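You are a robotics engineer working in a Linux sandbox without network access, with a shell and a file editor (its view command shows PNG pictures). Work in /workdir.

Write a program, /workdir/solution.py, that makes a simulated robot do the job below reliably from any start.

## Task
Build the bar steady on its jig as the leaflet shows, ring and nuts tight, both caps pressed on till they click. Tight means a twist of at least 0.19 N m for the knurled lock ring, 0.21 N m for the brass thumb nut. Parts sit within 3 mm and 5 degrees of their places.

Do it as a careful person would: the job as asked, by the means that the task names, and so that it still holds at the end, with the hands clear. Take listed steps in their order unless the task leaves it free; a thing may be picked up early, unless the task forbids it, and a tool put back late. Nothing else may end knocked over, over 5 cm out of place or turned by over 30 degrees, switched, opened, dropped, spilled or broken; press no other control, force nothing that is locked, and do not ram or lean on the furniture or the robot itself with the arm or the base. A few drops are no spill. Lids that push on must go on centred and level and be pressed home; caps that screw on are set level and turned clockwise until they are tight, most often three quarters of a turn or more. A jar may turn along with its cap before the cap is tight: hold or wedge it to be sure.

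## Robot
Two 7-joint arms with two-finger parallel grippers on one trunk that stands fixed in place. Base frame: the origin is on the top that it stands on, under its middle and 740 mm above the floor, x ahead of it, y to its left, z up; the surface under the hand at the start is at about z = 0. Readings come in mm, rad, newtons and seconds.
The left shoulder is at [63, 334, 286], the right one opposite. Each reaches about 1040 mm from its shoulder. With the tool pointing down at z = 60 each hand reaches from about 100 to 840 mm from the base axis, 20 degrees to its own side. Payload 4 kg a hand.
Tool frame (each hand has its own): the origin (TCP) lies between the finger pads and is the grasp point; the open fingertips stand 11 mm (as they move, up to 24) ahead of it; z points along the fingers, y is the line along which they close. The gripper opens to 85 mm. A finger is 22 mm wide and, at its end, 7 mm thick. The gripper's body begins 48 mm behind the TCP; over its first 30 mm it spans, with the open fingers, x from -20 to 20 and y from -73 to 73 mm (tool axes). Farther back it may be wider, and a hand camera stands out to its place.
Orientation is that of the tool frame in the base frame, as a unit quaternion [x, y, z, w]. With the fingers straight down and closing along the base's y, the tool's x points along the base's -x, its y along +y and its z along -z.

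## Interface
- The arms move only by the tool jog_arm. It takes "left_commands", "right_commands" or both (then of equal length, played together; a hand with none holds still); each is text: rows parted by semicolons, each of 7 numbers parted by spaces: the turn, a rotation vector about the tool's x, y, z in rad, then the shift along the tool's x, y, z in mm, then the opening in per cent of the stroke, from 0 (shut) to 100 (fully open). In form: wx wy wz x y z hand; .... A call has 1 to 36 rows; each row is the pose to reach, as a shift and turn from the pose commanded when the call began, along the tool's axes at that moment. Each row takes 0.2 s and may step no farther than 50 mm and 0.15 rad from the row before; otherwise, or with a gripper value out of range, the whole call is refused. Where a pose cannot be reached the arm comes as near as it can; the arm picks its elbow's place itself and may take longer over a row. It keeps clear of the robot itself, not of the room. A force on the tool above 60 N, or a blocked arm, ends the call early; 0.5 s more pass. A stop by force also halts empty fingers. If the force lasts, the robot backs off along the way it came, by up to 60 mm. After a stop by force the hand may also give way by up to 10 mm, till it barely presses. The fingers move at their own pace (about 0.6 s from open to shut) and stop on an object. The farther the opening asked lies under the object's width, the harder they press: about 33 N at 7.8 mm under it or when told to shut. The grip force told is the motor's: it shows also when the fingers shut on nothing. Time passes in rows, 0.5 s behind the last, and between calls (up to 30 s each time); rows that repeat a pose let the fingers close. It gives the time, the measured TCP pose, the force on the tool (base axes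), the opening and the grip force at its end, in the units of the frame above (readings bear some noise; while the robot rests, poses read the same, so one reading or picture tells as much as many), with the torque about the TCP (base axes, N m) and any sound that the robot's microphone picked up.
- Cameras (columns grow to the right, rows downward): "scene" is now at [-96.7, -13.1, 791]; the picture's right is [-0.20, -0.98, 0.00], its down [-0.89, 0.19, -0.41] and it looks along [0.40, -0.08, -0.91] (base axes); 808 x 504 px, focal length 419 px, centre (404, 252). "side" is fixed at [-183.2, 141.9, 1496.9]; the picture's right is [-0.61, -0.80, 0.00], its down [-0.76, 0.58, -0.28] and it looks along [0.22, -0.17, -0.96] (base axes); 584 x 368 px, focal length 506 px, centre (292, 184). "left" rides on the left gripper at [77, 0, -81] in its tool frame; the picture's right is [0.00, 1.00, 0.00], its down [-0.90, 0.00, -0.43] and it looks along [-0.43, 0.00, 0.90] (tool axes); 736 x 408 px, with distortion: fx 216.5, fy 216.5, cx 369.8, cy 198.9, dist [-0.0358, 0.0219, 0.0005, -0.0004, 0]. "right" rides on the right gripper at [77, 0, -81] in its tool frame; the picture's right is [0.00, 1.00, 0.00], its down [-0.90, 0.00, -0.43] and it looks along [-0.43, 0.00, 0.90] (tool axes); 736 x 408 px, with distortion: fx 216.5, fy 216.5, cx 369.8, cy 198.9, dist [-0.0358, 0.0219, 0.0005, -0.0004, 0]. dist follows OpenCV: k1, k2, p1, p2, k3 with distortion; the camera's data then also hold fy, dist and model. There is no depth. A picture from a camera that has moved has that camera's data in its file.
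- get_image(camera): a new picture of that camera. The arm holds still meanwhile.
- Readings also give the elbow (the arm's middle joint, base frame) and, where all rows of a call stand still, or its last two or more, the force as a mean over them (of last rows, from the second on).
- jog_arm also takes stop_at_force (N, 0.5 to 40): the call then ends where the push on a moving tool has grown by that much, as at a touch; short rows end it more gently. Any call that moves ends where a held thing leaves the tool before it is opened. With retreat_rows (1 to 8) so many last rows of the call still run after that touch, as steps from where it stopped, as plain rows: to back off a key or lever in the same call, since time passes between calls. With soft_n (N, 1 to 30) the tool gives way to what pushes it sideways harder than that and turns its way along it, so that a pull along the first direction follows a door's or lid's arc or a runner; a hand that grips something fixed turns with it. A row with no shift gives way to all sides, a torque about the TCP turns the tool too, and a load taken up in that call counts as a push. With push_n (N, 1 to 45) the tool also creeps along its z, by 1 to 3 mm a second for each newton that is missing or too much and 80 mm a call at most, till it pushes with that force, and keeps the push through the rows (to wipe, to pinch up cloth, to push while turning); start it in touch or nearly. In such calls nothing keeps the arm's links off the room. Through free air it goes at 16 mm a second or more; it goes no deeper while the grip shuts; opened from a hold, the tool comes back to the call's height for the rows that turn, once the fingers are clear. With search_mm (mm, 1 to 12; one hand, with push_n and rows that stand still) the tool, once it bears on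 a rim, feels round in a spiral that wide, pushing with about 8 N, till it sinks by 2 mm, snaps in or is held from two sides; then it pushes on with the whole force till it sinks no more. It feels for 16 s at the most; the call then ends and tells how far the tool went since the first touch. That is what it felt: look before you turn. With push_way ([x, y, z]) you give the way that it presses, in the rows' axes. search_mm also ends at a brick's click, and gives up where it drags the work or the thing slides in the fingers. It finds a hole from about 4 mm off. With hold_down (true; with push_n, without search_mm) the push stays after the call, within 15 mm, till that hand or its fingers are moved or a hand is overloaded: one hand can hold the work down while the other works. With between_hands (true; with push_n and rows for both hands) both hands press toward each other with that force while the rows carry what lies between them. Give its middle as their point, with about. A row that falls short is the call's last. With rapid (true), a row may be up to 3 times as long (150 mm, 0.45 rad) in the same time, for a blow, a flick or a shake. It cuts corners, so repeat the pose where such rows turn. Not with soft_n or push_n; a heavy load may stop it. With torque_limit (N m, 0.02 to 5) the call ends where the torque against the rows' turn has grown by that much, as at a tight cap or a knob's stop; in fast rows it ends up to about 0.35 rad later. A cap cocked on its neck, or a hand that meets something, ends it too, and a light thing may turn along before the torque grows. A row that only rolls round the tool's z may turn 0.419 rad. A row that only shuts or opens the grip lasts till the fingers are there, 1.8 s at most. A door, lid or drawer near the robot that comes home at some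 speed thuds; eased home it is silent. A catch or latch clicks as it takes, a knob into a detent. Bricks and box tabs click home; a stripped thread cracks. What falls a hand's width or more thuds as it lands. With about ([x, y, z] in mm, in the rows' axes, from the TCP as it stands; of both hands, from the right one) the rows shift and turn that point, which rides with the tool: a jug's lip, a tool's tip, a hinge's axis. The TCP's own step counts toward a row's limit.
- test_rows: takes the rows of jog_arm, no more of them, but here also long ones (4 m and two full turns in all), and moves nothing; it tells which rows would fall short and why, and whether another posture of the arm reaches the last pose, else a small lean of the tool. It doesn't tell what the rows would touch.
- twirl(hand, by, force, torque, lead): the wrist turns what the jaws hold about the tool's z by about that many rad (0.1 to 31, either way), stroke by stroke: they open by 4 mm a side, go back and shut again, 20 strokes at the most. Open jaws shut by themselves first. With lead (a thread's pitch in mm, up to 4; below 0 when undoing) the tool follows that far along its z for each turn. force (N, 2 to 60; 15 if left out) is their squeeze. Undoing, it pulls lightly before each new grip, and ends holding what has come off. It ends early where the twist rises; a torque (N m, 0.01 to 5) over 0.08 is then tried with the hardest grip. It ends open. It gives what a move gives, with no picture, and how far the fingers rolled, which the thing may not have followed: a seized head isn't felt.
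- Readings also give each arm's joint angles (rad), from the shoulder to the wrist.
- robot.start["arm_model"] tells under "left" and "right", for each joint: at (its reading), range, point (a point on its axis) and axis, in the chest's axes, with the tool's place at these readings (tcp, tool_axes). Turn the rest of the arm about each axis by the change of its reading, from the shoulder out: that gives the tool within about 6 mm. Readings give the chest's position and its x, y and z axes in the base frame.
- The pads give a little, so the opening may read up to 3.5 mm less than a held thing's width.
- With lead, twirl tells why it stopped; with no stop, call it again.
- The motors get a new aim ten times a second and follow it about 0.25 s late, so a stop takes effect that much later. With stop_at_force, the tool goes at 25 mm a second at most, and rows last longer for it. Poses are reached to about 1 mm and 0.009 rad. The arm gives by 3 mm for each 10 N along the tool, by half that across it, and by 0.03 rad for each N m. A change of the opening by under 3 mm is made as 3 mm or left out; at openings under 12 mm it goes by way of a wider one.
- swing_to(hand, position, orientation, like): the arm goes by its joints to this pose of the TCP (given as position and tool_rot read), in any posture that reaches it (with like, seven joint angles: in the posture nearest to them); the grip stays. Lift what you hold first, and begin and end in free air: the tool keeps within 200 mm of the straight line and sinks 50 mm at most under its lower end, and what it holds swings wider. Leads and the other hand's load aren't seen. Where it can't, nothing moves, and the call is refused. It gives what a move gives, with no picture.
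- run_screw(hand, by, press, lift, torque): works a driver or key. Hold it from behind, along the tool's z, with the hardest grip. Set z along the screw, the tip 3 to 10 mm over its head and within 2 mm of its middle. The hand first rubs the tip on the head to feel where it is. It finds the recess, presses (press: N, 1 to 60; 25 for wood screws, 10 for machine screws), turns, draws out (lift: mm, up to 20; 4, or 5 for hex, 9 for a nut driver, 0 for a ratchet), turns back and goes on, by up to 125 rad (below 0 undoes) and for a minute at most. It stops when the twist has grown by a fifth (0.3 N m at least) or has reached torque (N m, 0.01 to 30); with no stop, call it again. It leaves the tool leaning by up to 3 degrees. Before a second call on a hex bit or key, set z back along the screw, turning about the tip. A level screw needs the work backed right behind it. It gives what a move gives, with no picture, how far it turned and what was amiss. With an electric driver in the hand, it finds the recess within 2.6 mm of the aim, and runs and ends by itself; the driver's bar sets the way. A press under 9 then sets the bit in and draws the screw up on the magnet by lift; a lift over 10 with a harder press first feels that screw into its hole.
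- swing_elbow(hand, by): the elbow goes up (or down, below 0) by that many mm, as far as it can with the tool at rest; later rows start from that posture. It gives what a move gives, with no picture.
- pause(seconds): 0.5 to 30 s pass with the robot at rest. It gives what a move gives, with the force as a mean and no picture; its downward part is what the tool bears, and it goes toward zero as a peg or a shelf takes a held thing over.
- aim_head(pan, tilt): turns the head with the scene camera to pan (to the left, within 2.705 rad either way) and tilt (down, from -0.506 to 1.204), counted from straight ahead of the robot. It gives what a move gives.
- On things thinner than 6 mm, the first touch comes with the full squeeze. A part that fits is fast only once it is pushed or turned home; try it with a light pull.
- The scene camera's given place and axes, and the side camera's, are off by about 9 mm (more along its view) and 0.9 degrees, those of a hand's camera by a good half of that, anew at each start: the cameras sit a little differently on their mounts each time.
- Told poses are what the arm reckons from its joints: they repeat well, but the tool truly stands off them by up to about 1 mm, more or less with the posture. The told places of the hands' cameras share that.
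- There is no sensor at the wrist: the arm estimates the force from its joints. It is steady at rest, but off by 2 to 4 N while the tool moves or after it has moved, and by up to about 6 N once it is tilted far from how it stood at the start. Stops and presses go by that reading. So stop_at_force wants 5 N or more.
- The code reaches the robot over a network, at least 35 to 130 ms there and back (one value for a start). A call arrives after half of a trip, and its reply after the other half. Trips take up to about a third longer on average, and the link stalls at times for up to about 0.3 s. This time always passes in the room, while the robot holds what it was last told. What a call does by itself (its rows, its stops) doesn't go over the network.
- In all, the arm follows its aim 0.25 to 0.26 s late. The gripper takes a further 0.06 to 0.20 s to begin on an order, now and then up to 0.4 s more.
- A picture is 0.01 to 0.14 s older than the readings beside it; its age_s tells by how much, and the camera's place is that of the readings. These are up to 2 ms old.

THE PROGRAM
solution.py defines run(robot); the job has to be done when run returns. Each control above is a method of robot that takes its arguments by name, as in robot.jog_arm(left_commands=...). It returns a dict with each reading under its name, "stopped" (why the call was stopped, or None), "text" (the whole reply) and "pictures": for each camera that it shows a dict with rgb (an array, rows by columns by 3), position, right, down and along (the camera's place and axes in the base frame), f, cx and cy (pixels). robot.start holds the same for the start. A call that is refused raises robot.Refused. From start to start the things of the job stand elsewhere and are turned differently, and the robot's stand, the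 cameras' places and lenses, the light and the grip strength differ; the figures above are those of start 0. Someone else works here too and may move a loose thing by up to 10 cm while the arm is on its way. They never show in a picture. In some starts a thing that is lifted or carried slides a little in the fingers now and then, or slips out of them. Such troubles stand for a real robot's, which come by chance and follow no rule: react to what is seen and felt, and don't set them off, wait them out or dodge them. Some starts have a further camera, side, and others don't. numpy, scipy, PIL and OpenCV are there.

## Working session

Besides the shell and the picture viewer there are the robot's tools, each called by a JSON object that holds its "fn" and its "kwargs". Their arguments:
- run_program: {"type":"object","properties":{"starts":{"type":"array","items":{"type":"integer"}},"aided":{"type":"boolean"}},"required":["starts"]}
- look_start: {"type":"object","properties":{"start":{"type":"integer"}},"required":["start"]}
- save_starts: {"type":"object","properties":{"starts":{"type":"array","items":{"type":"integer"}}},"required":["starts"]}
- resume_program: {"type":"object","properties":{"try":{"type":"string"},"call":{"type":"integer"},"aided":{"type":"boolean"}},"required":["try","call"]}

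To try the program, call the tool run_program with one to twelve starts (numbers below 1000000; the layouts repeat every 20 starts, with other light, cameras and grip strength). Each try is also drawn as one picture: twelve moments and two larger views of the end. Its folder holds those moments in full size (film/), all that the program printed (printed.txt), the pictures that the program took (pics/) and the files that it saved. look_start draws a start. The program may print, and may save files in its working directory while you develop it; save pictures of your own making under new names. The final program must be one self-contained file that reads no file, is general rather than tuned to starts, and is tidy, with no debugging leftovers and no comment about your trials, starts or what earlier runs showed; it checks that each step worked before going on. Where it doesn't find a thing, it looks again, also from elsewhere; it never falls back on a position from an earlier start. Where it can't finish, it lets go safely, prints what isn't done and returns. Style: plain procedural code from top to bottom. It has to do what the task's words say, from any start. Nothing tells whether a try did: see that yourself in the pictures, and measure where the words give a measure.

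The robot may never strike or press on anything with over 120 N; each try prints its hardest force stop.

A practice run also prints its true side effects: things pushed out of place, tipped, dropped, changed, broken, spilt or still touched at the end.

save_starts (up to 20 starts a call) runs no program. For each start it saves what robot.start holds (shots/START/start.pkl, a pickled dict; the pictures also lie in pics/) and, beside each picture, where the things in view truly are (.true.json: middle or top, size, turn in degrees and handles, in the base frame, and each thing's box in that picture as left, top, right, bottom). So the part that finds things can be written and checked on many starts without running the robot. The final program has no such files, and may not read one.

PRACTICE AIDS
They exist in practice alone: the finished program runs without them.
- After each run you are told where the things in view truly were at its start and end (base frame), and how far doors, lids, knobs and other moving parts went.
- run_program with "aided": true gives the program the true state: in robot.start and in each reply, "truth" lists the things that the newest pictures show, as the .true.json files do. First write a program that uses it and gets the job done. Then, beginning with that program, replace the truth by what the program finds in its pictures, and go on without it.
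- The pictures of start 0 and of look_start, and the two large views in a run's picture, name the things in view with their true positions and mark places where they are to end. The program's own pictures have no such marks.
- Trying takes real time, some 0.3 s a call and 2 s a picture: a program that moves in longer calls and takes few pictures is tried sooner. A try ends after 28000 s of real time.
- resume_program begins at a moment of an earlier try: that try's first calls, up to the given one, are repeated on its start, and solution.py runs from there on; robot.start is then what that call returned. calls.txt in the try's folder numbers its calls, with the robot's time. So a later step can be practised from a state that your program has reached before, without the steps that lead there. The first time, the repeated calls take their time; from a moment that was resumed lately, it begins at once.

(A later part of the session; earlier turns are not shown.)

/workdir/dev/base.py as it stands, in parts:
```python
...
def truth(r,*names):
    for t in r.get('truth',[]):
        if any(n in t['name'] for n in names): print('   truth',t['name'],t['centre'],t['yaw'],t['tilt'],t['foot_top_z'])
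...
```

{"fn": "run_program", "kwargs": {"starts": [158,178,164,165,166,167,168,169,170,171,172,173]}}

```text
start 158: the program ran to its end; ended at 1926 s after 1138 calls; force stops 0; side effects: none; picture: runs/041_start158/film.png
truly, at the start (base frame, mm): bronze sleeve middle [-4.0, 585.0, 35.0], turned 27.0 degrees; blue steady housing middle [129.0, 489.0, 25.0], turned 108.0 degrees; ball bearing middle [333.0, 246.0, 6.0], turned 59.0 degrees; ball bearing middle [207.0, 345.0, 6.0], turned 82.0 degrees; black spacer ring middle [139.0, 686.0, 6.0], turned -98.0 degrees; short link middle [248.0, -2.0, 19.0], turned -34.0 degrees; short link middle [216.0, -49.0, 19.0], turned -34.0 degrees; short link middle [184.0, -97.0, 19.0], turned -34.0 degrees; knurled lock ring middle [-16.0, 91.0, 9.0], turned -97.0 degrees; brass thumb nut middle [148.0, -219.0, 8.0], turned 156.0 degrees; brass thumb nut middle [-25.0, -164.0, 8.0], turned -24.0 degrees; brass thumb nut middle [339.0, -138.0, 8.0], turned -153.0 degrees; yellow dust cap middle [83.0, -84.0, 10.0], turned -53.0 degrees; red grease cap middle [277.0, 542.0, 8.0], turned 56.0 degrees; leaflet middle [490.0, 113.0, 133.0], turned -87.0 degrees; wooden link rest middle [216.0, -49.0, 8.0], turned -34.0 degrees
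truly, at the end (base frame, mm): bronze sleeve middle [212.0, 195.0, 47.0], turned -85.0 degrees; blue steady housing middle [225.0, 195.0, 37.0], turned -90.0 degrees; ball bearing middle [212.0, 195.0, 50.0], turned 56.0 degrees; ball bearing middle [212.0, 195.0, 26.0], turned 81.0 degrees; black spacer ring middle [212.0, 195.0, 38.0], turned 147.0 degrees; short link middle [282.0, 236.0, 26.0], turned 90.0 degrees; short link middle [143.0, 236.0, 26.0], turned 30.0 degrees; short link middle [211.0, 114.0, 26.0], turned -30.0 degrees; knurled lock ring middle [212.0, 195.0, 66.0], turned -126.0 degrees; brass thumb nut middle [177.0, 256.0, 38.0], turned -125.0 degrees; brass thumb nut middle [177.0, 135.0, 38.0], turned 116.0 degrees; brass thumb nut middle [282.0, 194.0, 38.0], turned -96.0 degrees; yellow dust cap middle [212.0, 195.0, 84.0], turned 24.0 degrees; red grease cap middle [162.0, 195.0, 38.0], turned -86.0 degrees; rusty tack plate middle [350.0, -680.0, 225.0], turned 0.0 degrees; top tool cabinet drawer middle [311.0, -850.0, 132.0], slid to 0.0 (shut 0.0, open 375.0)
truly, parts that move: top tool cabinet drawer slides from 0 (shut) to 375 (open) mm: 0 at the start, 0 to 0 on the way, 0 at the end
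the bearing slipped out of the fingers; trying again
the link slipped out of the fingers; trying again
the nut slipped out of the fingers; trying again
The bar steady is built.

start 178: the program ran to its end; ended at 2058 s after 1223 calls; force stops 0; side effects: none; picture: runs/041_start178/film.png
truly, at the start (base frame, mm): bronze sleeve middle [-4.0, 585.0, 35.0], turned 27.0 degrees; blue steady housing middle [129.0, 489.0, 25.0], turned 108.0 degrees; ball bearing middle [333.0, 246.0, 6.0], turned 59.0 degrees; ball bearing middle [207.0, 345.0, 6.0], turned 82.0 degrees; black spacer ring middle [139.0, 686.0, 6.0], turned -98.0 degrees; short link middle [248.0, -2.0, 19.0], turned -34.0 degrees; short link middle [216.0, -49.0, 19.0], turned -34.0 degrees; short link middle [184.0, -97.0, 19.0], turned -34.0 degrees; knurled lock ring middle [-16.0, 91.0, 9.0], turned -97.0 degrees; brass thumb nut middle [148.0, -219.0, 8.0], turned 156.0 degrees; brass thumb nut middle [-25.0, -164.0, 8.0], turned -24.0 degrees; brass thumb nut middle [339.0, -138.0, 8.0], turned -153.0 degrees; yellow dust cap middle [83.0, -84.0, 10.0], turned -53.0 degrees; red grease cap middle [277.0, 542.0, 8.0], turned 56.0 degrees; leaflet middle [490.0, 113.0, 133.0], turned -87.0 degrees; wooden link rest middle [216.0, -49.0, 8.0], turned -34.0 degrees
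truly, at the end (base frame, mm): bronze sleeve middle [212.0, 195.0, 47.0], turned -67.0 degrees; blue steady housing middle [225.0, 195.0, 37.0], turned -90.0 degrees; ball bearing middle [212.0, 195.0, 50.0], turned 72.0 degrees; ball bearing middle [212.0, 195.0, 26.0], turned 89.0 degrees; black spacer ring middle [212.0, 195.0, 38.0], turned 36.0 degrees; short link middle [211.0, 114.0, 26.0], turned -30.0 degrees; short link middle [142.0, 236.0, 26.0], turned 30.0 degrees; short link middle [283.0, 235.0, 26.0], turned 90.0 degrees; knurled lock ring middle [212.0, 195.0, 66.0], turned -111.0 degrees; brass thumb nut middle [177.0, 256.0, 38.0], turned -97.0 degrees; brass thumb nut middle [177.0, 135.0, 38.0], turned 104.0 degrees; brass thumb nut middle [282.0, 195.0, 38.0], turned -96.0 degrees; yellow dust cap middle [212.0, 195.0, 84.0], turned 26.0 degrees; red grease cap middle [162.0, 195.0, 38.0], turned -95.0 degrees; rusty tack plate middle [350.0, -680.0, 225.0], turned 0.0 degrees; top tool cabinet drawer middle [311.0, -850.0, 132.0], slid to 0.0 (shut 0.0, open 375.0)
truly, parts that move: top tool cabinet drawer slides from 0 (shut) to 375 (open) mm: 0 at the start, 0 to 0 on the way, 0 at the end; second tool cabinet drawer slides from 0 (shut) to 375 (open) mm: 0 at the start, 0 to 0 on the way, 0 at the end
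the fingers did not close on the middle of the yellow cap; trying again
The bar steady is built.

start 164: the program ran to its end; ended at 1639 s after 996 calls; force stops 0; side effects: none; picture: runs/041_start164/film.png
truly, at the start (base frame, mm): bronze sleeve middle [190.0, 191.0, 35.0], turned 139.0 degrees; blue steady housing middle [324.0, 160.0, 25.0], turned -111.0 degrees; ball bearing middle [117.0, 35.0, 6.0], turned 141.0 degrees; ball bearing middle [27.0, 223.0, 6.0], turned 97.0 degrees; black spacer ring middle [108.0, 219.0, 6.0], turned 120.0 degrees; short link middle [317.0, -379.0, 19.0], turned 11.0 degrees; short link middle [328.0, -435.0, 19.0], turned 11.0 degrees; short link middle [339.0, -491.0, 19.0], turned 11.0 degrees; knurled lock ring middle [196.0, -380.0, 9.0], turned -157.0 degrees; brass thumb nut middle [41.0, -222.0, 8.0], turned -30.0 degrees; brass thumb nut middle [389.0, -303.0, 8.0], turned 114.0 degrees; yellow dust cap middle [194.0, -599.0, 10.0], turned -104.0 degrees; red grease cap middle [240.0, 34.0, 8.0], turned 8.0 degrees; leaflet middle [557.0, -139.0, 133.0], turned -90.0 degrees; wooden link rest middle [328.0, -435.0, 8.0], turned 11.0 degrees; rusty tack plate middle [400.0, -1030.0, 225.0], turned 0.0 degrees
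truly, at the end (base frame, mm): bronze sleeve middle [262.0, -155.0, 47.0], turned 108.0 degrees; blue steady housing middle [275.0, -155.0, 37.0], turned -90.0 degrees; ball bearing middle [262.0, -155.0, 50.0], turned 161.0 degrees; ball bearing middle [262.0, -155.0, 26.0], turned 70.0 degrees; black spacer ring middle [262.0, -155.0, 38.0], turned 70.0 degrees; short link middle [262.0, -236.0, 26.0], turned -30.0 degrees; short link middle [192.0, -114.0, 26.0], turned 30.0 degrees; short link middle [333.0, -115.0, 26.0], turned 90.0 degrees; knurled lock ring middle [262.0, -155.0, 66.0], turned -129.0 degrees; brass thumb nut middle [227.0, -94.0, 38.0], turned -28.0 degrees; brass thumb nut middle [227.0, -215.0, 38.0], turned 178.0 degrees; brass thumb nut middle [332.0, -155.0, 38.0], turned -130.0 degrees; yellow dust cap middle [262.0, -155.0, 84.0], turned -4.0 degrees; red grease cap middle [212.0, -155.0, 38.0], turned -20.0 degrees
the left arm was stopped on its way: stopped (left hand): the held thing left the tool; the commanded pose is now the measured one; trying again
the bearing slipped out of the fingers; trying again
there is no room to take the nut from this side; trying again
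The bar steady is built.

start 165: the program ran to its end; ended at 2397 s after 1292 calls; force stops 0; side effects: none; picture: runs/041_start165/film.png
truly, at the start (base frame, mm): bronze sleeve middle [433.0, -192.0, 35.0], turned 130.0 degrees; blue steady housing middle [500.0, 137.0, 25.0], turned -33.0 degrees; ball bearing middle [122.0, -168.0, 6.0], turned 127.0 degrees; ball bearing middle [301.0, 4.0, 6.0], turned 110.0 degrees; black spacer ring middle [83.0, 144.0, 6.0], turned 140.0 degrees; short link middle [328.0, -428.0, 19.0], turned -19.0 degrees; short link middle [309.0, -482.0, 19.0], turned -19.0 degrees; short link middle [290.0, -536.0, 19.0], turned -19.0 degrees; knurled lock ring middle [171.0, -494.0, 9.0], turned -59.0 degrees; brass thumb nut middle [150.0, -316.0, 8.0], turned -148.0 degrees; brass thumb nut middle [217.0, -664.0, 8.0], turned 68.0 degrees; brass thumb nut middle [164.0, -394.0, 8.0], turned -46.0 degrees; yellow dust cap middle [422.0, -578.0, 10.0], turned -173.0 degrees; red grease cap middle [416.0, -426.0, 8.0], turned -148.0 degrees; wooden link rest middle [309.0, -482.0, 8.0], turned -19.0 degrees; leaflet middle [583.0, -261.0, 133.0], turned -86.0 degrees
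truly, at the end (base frame, mm): bronze sleeve middle [312.0, -205.0, 47.0], turned 121.0 degrees; blue steady housing middle [325.0, -205.0, 37.0], turned -90.0 degrees; ball bearing middle [312.0, -205.0, 50.0], turned 161.0 degrees; ball bearing middle [312.0, -205.0, 26.0], turned 90.0 degrees; black spacer ring middle [312.0, -205.0, 38.0], turned 79.0 degrees; short link middle [311.0, -286.0, 26.0], turned -30.0 degrees; short link middle [242.0, -165.0, 26.0], turned 30.0 degrees; short link middle [382.0, -165.0, 26.0], turned 90.0 degrees; knurled lock ring middle [312.0, -205.0, 66.0], turned 63.0 degrees; brass thumb nut middle [277.0, -265.0, 38.0], turned 145.0 degrees; brass thumb nut middle [382.0, -205.0, 38.0], turned -110.0 degrees; brass thumb nut middle [277.0, -144.0, 38.0], turned -16.0 degrees; yellow dust cap middle [312.0, -205.0, 84.0], turned -118.0 degrees; red grease cap middle [262.0, -205.0, 38.0], turned -15.0 degrees
the bearing slipped out of the fingers; trying again
the bearing slipped out of the fingers; trying again
the bearing does not sit right; trying again
the bearing slipped out of the fingers; trying again
the bearing slipped out of the fingers; trying again
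the left arm was stopped on its way: stopped (left hand): the held thing left the tool; the commanded pose is now the measured one; trying again
the nut had to be drawn out of a nook; trying again
the nut had to be drawn out of a nook; trying again
The bar steady is built.

start 166: the program ran to its end; ended at 1903 s after 1174 calls; force stops 0; side effects: none; picture: runs/041_start166/film.png
truly, at the start (base frame, mm): bronze sleeve middle [423.0, 79.0, 35.0], turned -40.0 degrees; blue steady housing middle [445.0, 233.0, 25.0], turned 103.0 degrees; ball bearing middle [118.0, -45.0, 6.0], turned -109.0 degrees; ball bearing middle [105.0, 116.0, 6.0], turned 112.0 degrees; black spacer ring middle [311.0, 340.0, 6.0], turned -5.0 degrees; short link middle [308.0, -289.0, 19.0], turned 14.0 degrees; short link middle [322.0, -344.0, 19.0], turned 14.0 degrees; short link middle [336.0, -399.0, 19.0], turned 14.0 degrees; knurled lock ring middle [438.0, -515.0, 9.0], turned -56.0 degrees; brass thumb nut middle [158.0, -130.0, 8.0], turned 41.0 degrees; brass thumb nut middle [106.0, -403.0, 8.0], turned 173.0 degrees; brass thumb nut middle [439.0, -311.0, 8.0], turned 99.0 degrees; yellow dust cap middle [456.0, -410.0, 10.0], turned 164.0 degrees; red grease cap middle [220.0, 184.0, 8.0], turned -78.0 degrees; leaflet middle [600.0, -94.0, 133.0], turned -86.0 degrees; wooden link rest middle [322.0, -344.0, 8.0], turned 14.0 degrees
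truly, at the end (base frame, mm): bronze sleeve middle [312.0, -105.0, 47.0], turned -66.0 degrees; blue steady housing middle [325.0, -105.0, 37.0], turned -90.0 degrees; ball bearing middle [312.0, -105.0, 50.0], turned -53.0 degrees; ball bearing middle [312.0, -105.0, 26.0], turned 72.0 degrees; black spacer ring middle [312.0, -105.0, 38.0], turned -41.0 degrees; short link middle [382.0, -65.0, 26.0], turned 89.0 degrees; short link middle [312.0, -186.0, 26.0], turned -31.0 degrees; short link middle [242.0, -65.0, 26.0], turned 30.0 degrees; knurled lock ring middle [312.0, -105.0, 66.0], turned 29.0 degrees; brass thumb nut middle [277.0, -44.0, 38.0], turned 78.0 degrees; brass thumb nut middle [277.0, -165.0, 38.0], turned 78.0 degrees; brass thumb nut middle [382.0, -105.0, 38.0], turned -123.0 degrees; yellow dust cap middle [312.0, -105.0, 84.0], turned -148.0 degrees; red grease cap middle [262.0, -105.0, 38.0], turned -21.0 degrees
the fingers did not close on the middle of the lock ring; trying again
The bar steady is built.

start 167: the program ran to its end; ended at 1739 s after 1014 calls; force stops 0; side effects: none; picture: runs/041_start167/film.png
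truly, at the start (base frame, mm): bronze sleeve middle [98.0, -243.0, 35.0], turned 74.0 degrees; blue steady housing middle [374.0, 225.0, 25.0], turned -147.0 degrees; ball bearing middle [101.0, -129.0, 6.0], turned 72.0 degrees; ball bearing middle [144.0, 128.0, 6.0], turned 4.0 degrees; black spacer ring middle [168.0, 369.0, 6.0], turned -10.0 degrees; short link middle [388.0, -317.0, 19.0], turned -15.0 degrees; short link middle [374.0, -372.0, 19.0], turned -15.0 degrees; short link middle [359.0, -428.0, 19.0], turned -15.0 degrees; knurled lock ring middle [197.0, -553.0, 9.0], turned -178.0 degrees; brass thumb nut middle [234.0, -332.0, 8.0], turned 111.0 degrees; brass thumb nut middle [262.0, -275.0, 8.0], turned 95.0 degrees; brass thumb nut middle [178.0, -350.0, 8.0], turned -82.0 degrees; yellow dust cap middle [354.0, -499.0, 10.0], turned -48.0 degrees; red grease cap middle [249.0, 62.0, 8.0], turned -86.0 degrees; leaflet middle [615.0, -31.0, 133.0], turned -92.0 degrees; wooden link rest middle [374.0, -372.0, 8.0], turned -15.0 degrees
truly, at the end (base frame, mm): bronze sleeve middle [312.0, -105.0, 47.0], turned 57.0 degrees; blue steady housing middle [325.0, -105.0, 37.0], turned -90.0 degrees; ball bearing middle [312.0, -105.0, 50.0], turned 108.0 degrees; ball bearing middle [312.0, -105.0, 26.0], turned -60.0 degrees; short link middle [383.0, -65.0, 26.0], turned 90.0 degrees; short link middle [311.0, -186.0, 26.0], turned -30.0 degrees; short link middle [243.0, -64.0, 26.0], turned 30.0 degrees; knurled lock ring middle [312.0, -105.0, 66.0], turned -53.0 degrees; brass thumb nut middle [278.0, -45.0, 38.0], turned -94.0 degrees; brass thumb nut middle [382.0, -105.0, 38.0], turned 158.0 degrees; brass thumb nut middle [277.0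, -166.0, 38.0], turned 19.0 degrees; yellow dust cap middle [312.0, -105.0, 84.0], turned 43.0 degrees; red grease cap middle [262.0, -105.0, 38.0], turned -108.0 degrees
the right arm was stopped on its way: stopped (right hand): the held thing left the tool; the commanded pose is now the measured one; trying again
the housing slipped out of the fingers; trying again
the housing does not go on; trying again
the left arm does not take the way; trying again
the fingers did not close on the middle of the yellow cap; trying again
The bar steady is built.

start 168: the program ran to its end; ended at 1646 s after 993 calls; force stops 0; side effects: none; picture: runs/041_start168/film.png
truly, at the start (base frame, mm): bronze sleeve middle [108.0, -237.0, 35.0], turned -22.0 degrees; blue steady housing middle [156.0, -9.0, 25.0], turned -92.0 degrees; ball bearing middle [270.0, 171.0, 6.0], turned 103.0 degrees; ball bearing middle [396.0, -38.0, 6.0], turned 96.0 degrees; black spacer ring middle [112.0, 191.0, 6.0], turned -86.0 degrees; short link middle [409.0, -365.0, 19.0], turned -5.0 degrees; short link middle [404.0, -422.0, 19.0], turned -5.0 degrees; short link middle [398.0, -479.0, 19.0], turned -5.0 degrees; knurled lock ring middle [183.0, -586.0, 9.0], turned 163.0 degrees; brass thumb nut middle [37.0, -238.0, 8.0], turned 153.0 degrees; brass thumb nut middle [131.0, -399.0, 8.0], turned 175.0 degrees; brass thumb nut middle [273.0, -359.0, 8.0], turned 154.0 degrees; yellow dust cap middle [368.0, -585.0, 10.0], turned 159.0 degrees; red grease cap middle [256.0, 63.0, 8.0], turned 138.0 degrees; leaflet middle [606.0, -208.0, 133.0], turned -86.0 degrees; wooden link rest middle [404.0, -422.0, 8.0], turned -5.0 degrees
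truly, at the end (base frame, mm): bronze sleeve middle [312.0, -205.0, 47.0], turned 26.0 degrees; blue steady housing middle [325.0, -205.0, 37.0], turned -90.0 degrees; ball bearing middle [312.0, -205.0, 26.0], turned 65.0 degrees; ball bearing middle [312.0, -205.0, 50.0], turned 83.0 degrees; black spacer ring middle [312.0, -205.0, 38.0], turned -137.0 degrees; short link middle [313.0, -286.0, 26.0], turned -30.0 degrees; short link middle [243.0, -164.0, 26.0], turned 30.0 degrees; short link middle [382.0, -165.0, 26.0], turned 90.0 degrees; knurled lock ring middle [312.0, -205.0, 66.0], turned -89.0 degrees; brass thumb nut middle [277.0, -144.0, 38.0], turned -179.0 degrees; brass thumb nut middle [277.0, -265.0, 38.0], turned -14.0 degrees; brass thumb nut middle [382.0, -205.0, 38.0], turned -97.0 degrees; yellow dust cap middle [312.0, -205.0, 84.0], turned -128.0 degrees; red grease cap middle [262.0, -205.0, 38.0], turned 129.0 degrees
there is no room to take the nut from this side; trying again
there is no room to take the nut from this side; trying again
The bar steady is built.

start 169: the program ran to its end; ended at 1751 s after 1026 calls; force stops 0; side effects: none; picture: runs/041_start169/film.png
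truly, at the start (base frame, mm): bronze sleeve middle [69.0, -188.0, 35.0], turned -10.0 degrees; blue steady housing middle [355.0, 186.0, 25.0], turned 8.0 degrees; ball bearing middle [283.0, 21.0, 6.0], turned 96.0 degrees; ball bearing middle [202.0, 72.0, 6.0], turned 52.0 degrees; black spacer ring middle [202.0, -13.0, 6.0], turned 57.0 degrees; short link middle [368.0, -435.0, 19.0], turned -8.0 degrees; short link middle [360.0, -491.0, 19.0], turned -8.0 degrees; short link middle [352.0, -548.0, 19.0], turned -8.0 degrees; knurled lock ring middle [177.0, -707.0, 9.0], turned -69.0 degrees; brass thumb nut middle [321.0, -365.0, 8.0], turned -83.0 degrees; brass thumb nut middle [94.0, -479.0, 8.0], turned 123.0 degrees; brass thumb nut middle [303.0, -696.0, 8.0], turned -41.0 degrees; yellow dust cap middle [188.0, -469.0, 10.0], turned -127.0 degrees; red grease cap middle [436.0, -254.0, 8.0], turned 179.0 degrees; leaflet middle [590.0, -192.0, 133.0], turned -100.0 degrees; wooden link rest middle [360.0, -491.0, 8.0], turned -8.0 degrees
truly, at the end (base frame, mm): bronze sleeve middle [312.0, -205.0, 47.0], turned -48.0 degrees; blue steady housing middle [325.0, -205.0, 37.0], turned -90.0 degrees; ball bearing middle [312.0, -205.0, 26.0], turned 65.0 degrees; ball bearing middle [312.0, -205.0, 50.0], turned 67.0 degrees; black spacer ring middle [312.0, -205.0, 38.0], turned 53.0 degrees; short link middle [311.0, -286.0, 26.0], turned -30.0 degrees; short link middle [243.0, -164.0, 26.0], turned 29.0 degrees; short link middle [382.0, -165.0, 26.0], turned 90.0 degrees; knurled lock ring middle [312.0, -205.0, 66.0], turned 29.0 degrees; brass thumb nut middle [277.0, -144.0, 38.0], turned 129.0 degrees; brass thumb nut middle [277.0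, -266.0, 38.0], turned 32.0 degrees; brass thumb nut middle [382.0, -206.0, 38.0], turned 138.0 degrees; yellow dust cap middle [312.0, -205.0, 84.0], turned -49.0 degrees; red grease cap middle [262.0, -205.0, 38.0], turned 176.0 degrees
the sleeve slipped out of the fingers; trying again
the sleeve slipped out of the fingers; trying again
the fingers did not close on the middle of the spacer; trying again
the right arm was stopped on its way: stopped (right hand): the held thing left the tool; the commanded pose is now the measured one; trying again
The bar steady is built.

start 170: the program ran to its end; ended at 1455 s after 866 calls; force stops 0; side effects: none; picture: runs/041_start170/film.png
truly, at the start (base frame, mm): bronze sleeve middle [206.0, 313.0, 35.0], turned 37.0 degrees; blue steady housing middle [394.0, 217.0, 25.0], turned 92.0 degrees; ball bearing middle [230.0, 90.0, 6.0], turned -50.0 degrees; ball bearing middle [284.0, 427.0, 6.0], turned 78.0 degrees; black spacer ring middle [128.0, 172.0, 6.0], turned -78.0 degrees; short link middle [335.0, -334.0, 19.0], turned -10.0 degrees; short link middle [325.0, -391.0, 19.0], turned -10.0 degrees; short link middle [315.0, -447.0, 19.0], turned -10.0 degrees; knurled lock ring middle [189.0, -288.0, 9.0], turned 125.0 degrees; brass thumb nut middle [89.0, -145.0, 8.0], turned -34.0 degrees; brass thumb nut middle [303.0, -545.0, 8.0], turned -102.0 degrees; brass thumb nut middle [370.0, -273.0, 8.0], turned 76.0 degrees; yellow dust cap middle [475.0, -356.0, 10.0], turned -126.0 degrees; red grease cap middle [458.0, -196.0, 8.0], turned -103.0 degrees; leaflet middle [588.0, -28.0, 133.0], turned -89.0 degrees; wooden link rest middle [325.0, -391.0, 8.0], turned -10.0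 degrees
truly, at the end (base frame, mm): bronze sleeve middle [312.0, -105.0, 47.0], turned 10.0 degrees; blue steady housing middle [325.0, -105.0, 37.0], turned -90.0 degrees; ball bearing middle [312.0, -105.0, 26.0], turned -83.0 degrees; ball bearing middle [312.0, -105.0, 50.0], turned 64.0 degrees; black spacer ring middle [312.0, -105.0, 38.0], turned -110.0 degrees; short link middle [242.0, -65.0, 26.0], turned 30.0 degrees; short link middle [312.0, -186.0, 26.0], turned -30.0 degrees; short link middle [382.0, -65.0, 26.0], turned 89.0 degrees; knurled lock ring middle [312.0, -105.0, 66.0], turned 140.0 degrees; brass thumb nut middle [382.0, -105.0, 38.0], turned 49.0 degrees; brass thumb nut middle [278.0, -45.0, 38.0], turned 47.0 degrees; brass thumb nut middle [277.0, -166.0, 38.0], turned -169.0 degrees; yellow dust cap middle [312.0, -105.0, 84.0], turned -85.0 degrees; red grease cap middle [262.0, -105.0, 38.0], turned -117.0 degrees
the fingers did not close on the middle of the bearing; trying again
The bar steady is built.

start 171: the program ran to its end; ended at 2006 s after 1220 calls; force stops 0; side effects: none; picture: runs/041_start171/film.png
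truly, at the start (base frame, mm): bronze sleeve middle [101.0, -146.0, 35.0], turned -139.0 degrees; blue steady housing middle [331.0, 230.0, 25.0], turned -6.0 degrees; ball bearing middle [117.0, -75.0, 6.0], turned 154.0 degrees; ball bearing middle [117.0, 101.0, 6.0], turned -64.0 degrees; black spacer ring middle [278.0, -10.0, 6.0], turned 103.0 degrees; short link middle [258.0, -381.0, 19.0], turned -9.0 degrees; short link middle [249.0, -437.0, 19.0], turned -9.0 degrees; short link middle [240.0, -494.0, 19.0], turned -9.0 degrees; knurled lock ring middle [123.0, -419.0, 9.0], turned 104.0 degrees; brass thumb nut middle [428.0, -373.0, 8.0], turned -149.0 degrees; brass thumb nut middle [345.0, -537.0, 8.0], turned -43.0 degrees; brass thumb nut middle [256.0, -597.0, 8.0], turned -157.0 degrees; yellow dust cap middle [304.0, -727.0, 10.0], turned 99.0 degrees; red grease cap middle [439.0, -227.0, 8.0], turned -21.0 degrees; wooden link rest middle [249.0, -437.0, 8.0], turned -9.0 degrees; leaflet middle [599.0, -296.0, 133.0], turned -83.0 degrees
truly, at the end (base frame, mm): bronze sleeve middle [312.0, -205.0, 47.0], turned -113.0 degrees; blue steady housing middle [325.0, -205.0, 37.0], turned -90.0 degrees; ball bearing middle [312.0, -205.0, 50.0], turned 174.0 degrees; ball bearing middle [312.0, -205.0, 26.0], turned -118.0 degrees; black spacer ring middle [312.0, -205.0, 38.0], turned 67.0 degrees; short link middle [311.0, -286.0, 26.0], turned -30.0 degrees; short link middle [243.0, -165.0, 26.0], turned 30.0 degrees; short link middle [382.0, -164.0, 26.0], turned 90.0 degrees; knurled lock ring middle [312.0, -205.0, 66.0], turned -126.0 degrees; brass thumb nut middle [277.0, -266.0, 38.0], turned -60.0 degrees; brass thumb nut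 middle [277.0, -144.0, 38.0], turned -131.0 degrees; brass thumb nut middle [382.0, -205.0, 38.0], turned 23.0 degrees; yellow dust cap middle [312.0, -205.0, 84.0], turned 179.0 degrees; red grease cap middle [262.0, -205.0, 38.0], turned -26.0 degrees
the fingers did not close on the middle of the link; trying again
The bar steady is built.

start 172: the program ran to its end; ended at 1500 s after 894 calls; force stops 0; side effects: none; picture: runs/041_start172/film.png
truly, at the start (base frame, mm): bronze sleeve middle [248.0, 297.0, 35.0], turned -163.0 degrees; blue steady housing middle [367.0, 270.0, 25.0], turned -100.0 degrees; ball bearing middle [359.0, 426.0, 6.0], turned 59.0 degrees; ball bearing middle [213.0, 141.0, 6.0], turned -64.0 degrees; black spacer ring middle [53.0, 193.0, 6.0], turned -151.0 degrees; short link middle [348.0, -305.0, 19.0], turned -28.0 degrees; short link middle [322.0, -356.0, 19.0], turned -28.0 degrees; short link middle [295.0, -406.0, 19.0], turned -28.0 degrees; knurled lock ring middle [68.0, -235.0, 9.0], turned 16.0 degrees; brass thumb nut middle [115.0, -555.0, 8.0], turned 116.0 degrees; brass thumb nut middle [356.0, -476.0, 8.0], turned 78.0 degrees; brass thumb nut middle [415.0, -515.0, 8.0], turned -92.0 degrees; yellow dust cap middle [442.0, -292.0, 10.0], turned -44.0 degrees; red grease cap middle [138.0, -57.0, 8.0], turned 47.0 degrees; leaflet middle [598.0, -184.0, 133.0], turned -85.0 degrees; wooden link rest middle [322.0, -356.0, 8.0], turned -28.0 degrees
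truly, at the end (base frame, mm): bronze sleeve middle [312.0, -105.0, 47.0], turned 173.0 degrees; blue steady housing middle [325.0, -105.0, 37.0], turned -90.0 degrees; ball bearing middle [312.0, -105.0, 50.0], turned -8.0 degrees; ball bearing middle [312.0, -105.0, 26.0], turned -92.0 degrees; black spacer ring middle [312.0, -105.0, 38.0], turned 166.0 degrees; short link middle [382.0, -65.0, 26.0], turned -90.0 degrees; short link middle [242.0, -64.0, 26.0], turned 30.0 degrees; short link middle [311.0, -185.0, 26.0], turned -30.0 degrees; knurled lock ring middle [312.0, -105.0, 66.0], turned 10.0 degrees; brass thumb nut middle [276.0, -166.0, 38.0], turned -28.0 degrees; brass thumb nut middle [277.0, -44.0, 38.0], turned -13.0 degrees; brass thumb nut middle [382.0, -105.0, 38.0], turned 82.0 degrees; yellow dust cap middle [312.0, -105.0, 84.0], turned -2.0 degrees; red grease cap middle [262.0, -105.0, 38.0], turned 131.0 degrees
The bar steady is built.

start 173: the program ran to its end; ended at 1676 s after 974 calls; force stops 0; side effects: none; picture: runs/041_start173/film.png
truly, at the start (base frame, mm): bronze sleeve middle [379.0, 504.0, 35.0], turned 100.0 degrees; blue steady housing middle [482.0, 290.0, 25.0], turned -34.0 degrees; ball bearing middle [315.0, 417.0, 6.0], turned 145.0 degrees; ball bearing middle [217.0, 323.0, 6.0], turned -42.0 degrees; black spacer ring middle [627.0, 518.0, 6.0], turned 110.0 degrees; short link middle [114.0, -65.0, 19.0], turned -48.0 degrees; short link middle [72.0, -104.0, 19.0], turned -48.0 degrees; short link middle [29.0, -142.0, 19.0], turned -48.0 degrees; knurled lock ring middle [-98.0, 152.0, 9.0], turned -168.0 degrees; brass thumb nut middle [191.0, -3.0, 8.0], turned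 -46.0 degrees; brass thumb nut middle [267.0, -133.0, 8.0], turned 81.0 degrees; brass thumb nut middle [10.0, 135.0, 8.0], turned 147.0 degrees; yellow dust cap middle [63.0, 192.0, 10.0], turned 112.0 degrees; red grease cap middle [114.0, 236.0, 8.0], turned 165.0 degrees; leaflet middle [551.0, -26.0, 133.0], turned -134.0 degrees; wooden link rest middle [72.0, -104.0, 8.0], turned -48.0 degrees
truly, at the end (base frame, mm): bronze sleeve middle [287.0, 129.0, 47.0], turned -15.0 degrees; blue steady housing middle [297.0, 120.0, 37.0], turned -135.0 degrees; ball bearing middle [288.0, 130.0, 50.0], turned 91.0 degrees; ball bearing middle [288.0, 130.0, 26.0], turned -50.0 degrees; black spacer ring middle [288.0, 130.0, 38.0], turned 54.0 degrees; short link middle [231.0, 73.0, 26.0], turned -75.0 degrees; short link middle [365.0, 108.0, 26.0], turned 44.0 degrees; short link middle [267.0, 208.0, 26.0], turned -15.0 degrees; knurled lock ring middle [287.0, 130.0, 66.0], turned -175.0 degrees; brass thumb nut middle [337.0, 80.0, 38.0], turned 16.0 degrees; brass thumb nut middle [306.0, 197.0, 38.0], turned -149.0 degrees; brass thumb nut middle [220.0, 112.0, 38.0], turned -129.0 degrees; yellow dust cap middle [287.0, 129.0, 84.0], turned 89.0 degrees; red grease cap middle [252.0, 165.0, 38.0], turned 127.0 degrees
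the left arm was stopped on its way: stopped (left hand): the held thing left the tool; the commanded pose is now the measured one; trying again
the right arm was stopped on its way: stopped (right hand): the held thing left the tool; the commanded pose is now the measured one; trying again
the link slipped out of the fingers; trying again
The bar steady is built.
```

View /workdir/runs/041_start165/film.png

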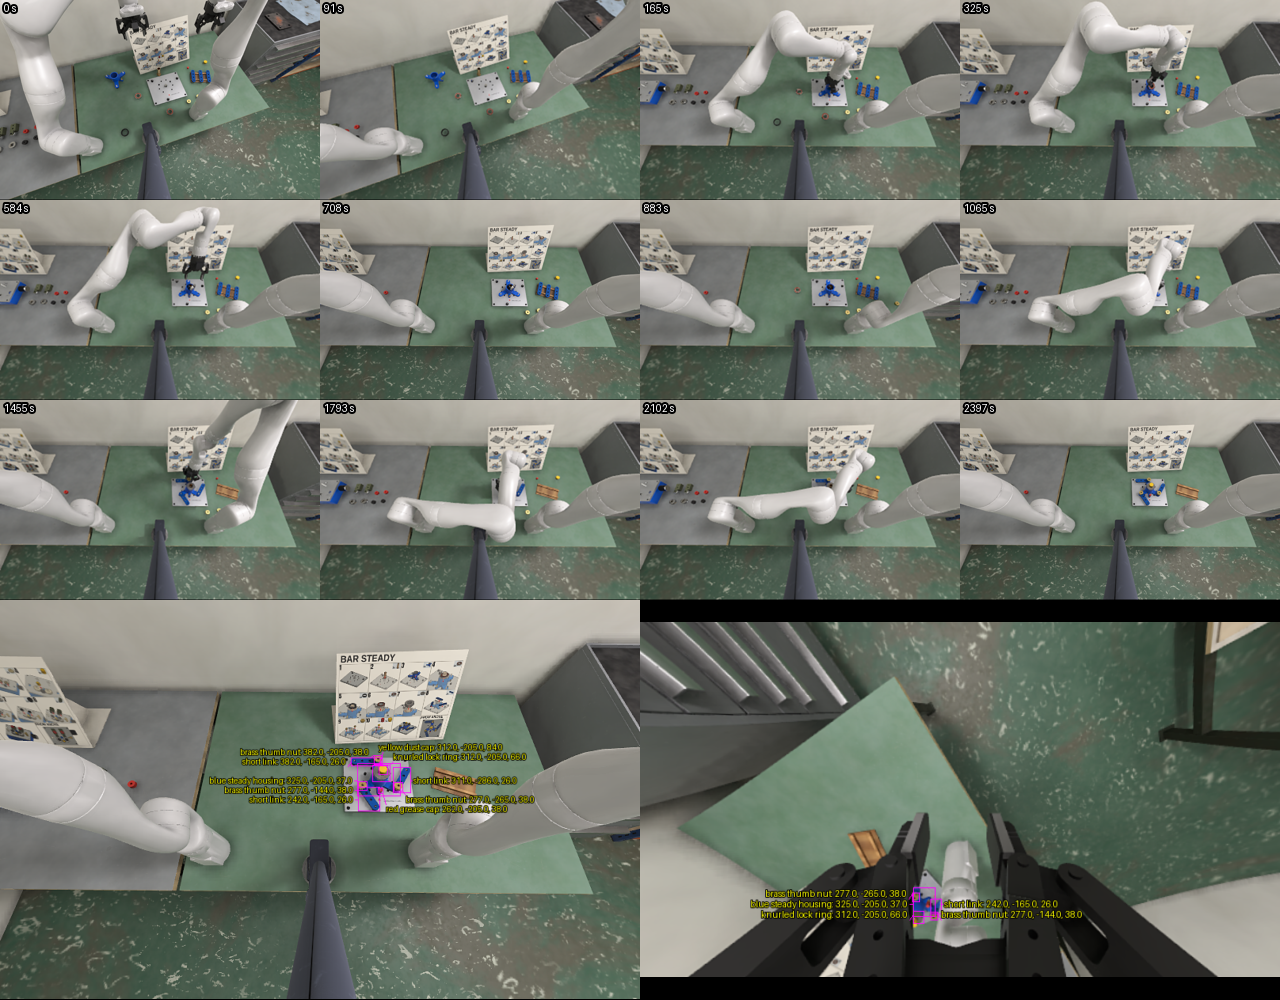

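View /workdir/runs/041_start167/film.png

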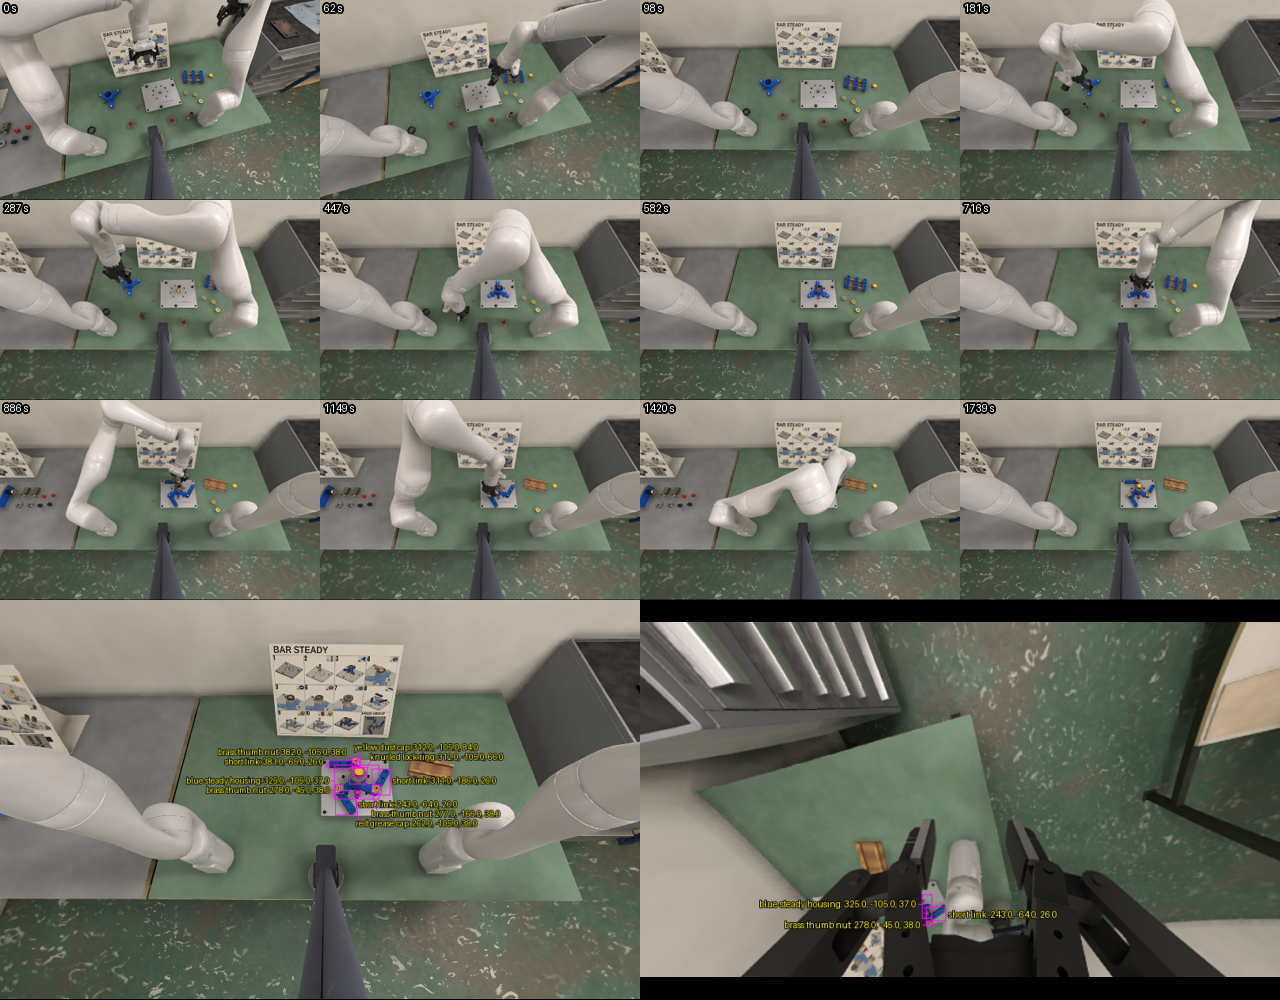

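```bash
cd /workdir
cmp solution.py runs/041_start173/solution.py && cmp solution.py tmp/final_v3.py && echo same; grep -n -i -E "open\(|pickle|truth|trace|trial|layout|start [0-9]|earlier run|debug|TODO|imwrite|np\.load|import " solution.py; echo; grep -n "#" solution.py | cut -c1-150; echo; for d in runs/041_start*; do echo $d slips $(grep -c -E "slipped|left the tool" $d/printed.txt) missed $(grep -c "did not close" $d/printed.txt); done
```

```text
same
8:from contextlib import suppress
9:from itertools import product
10:from types import SimpleNamespace
12:import cv2
13:import numpy as np
14:from scipy import ndimage
15:from scipy.optimize import least_squares
16:from scipy.spatial.transform import Rotation
293:        def misfit(trial):
295:                                   for (view, turn, shift), (points, normals, found, _) in zip(placings(trial), edges)])
310:    return fit_outline(outline, lambda trial: [(view, about_z(trial[3]), trial[:3])], pose, spread, reaches)
1443:    (along, _), share = fit_outline(outline, lambda trial: [(view, turn, start + trial @ [way, across])],

22:# How the hands come to a part: from how far back, how high they lift it, and how much wider than it they open.
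26:# The arms: the gripper's stroke, the links' lengths, and how far the joints keep from their lower and upper limits.
30:# The workplace in the jig's frame: the origin is under the post, x leads away from the red triangle.
37:# All that is known of the robot and the bench while the job goes on; see begin().
49:# ---------------------------------------------------------------- frames
106:# ---------------------------------------------------------------- pictures
230:# ---------------------------------------------------------------- fitting outlines to edges
231:# An outline has one row for each edge point: x, y, the outward normal, and the height at which
232:# the edge shows when it faces away from the camera and toward it (nan: it does not show).
324:# ---------------------------------------------------------------- the jig and the leaflet
400:# ---------------------------------------------------------------- what takes up room
401:# Bodies are sets of balls, one row each: x, y, z, radius.
512:# ---------------------------------------------------------------- moving
668:# ---------------------------------------------------------------- the parts
669:# A part's frame has its origin under its middle. The housing's x leads away from the grease lug.
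708:# How much a pixel counts with and without the part's colour, on its wall, its face and the wall of its hole.
841:# ---------------------------------------------------------------- fitting parts to pictures
1051:# ---------------------------------------------------------------- holds
1106:# ---------------------------------------------------------------- looking
1383:# ---------------------------------------------------------------- fetching
1384:# `job.held` is the part in the fingers, in the tool's frame. `job.low` is a hand that is down among the things,
1385:# with the place that it came from. `job.astray` is the place where a part was last had before a mishap.
1693:# ---------------------------------------------------------------- putting parts on
1998:# ---------------------------------------------------------------- the job

runs/041_start158 slips 3 missed 0
runs/041_start164 slips 2 missed 0
runs/041_start165 slips 5 missed 0
runs/041_start166 slips 0 missed 1
runs/041_start167 slips 2 missed 1
runs/041_start168 slips 0 missed 0
runs/041_start169 slips 3 missed 1
runs/041_start170 slips 0 missed 1
runs/041_start171 slips 0 missed 1
runs/041_start172 slips 0 missed 0
runs/041_start173 slips 3 missed 0
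runs/041_start178 slips 0 missed 1
```

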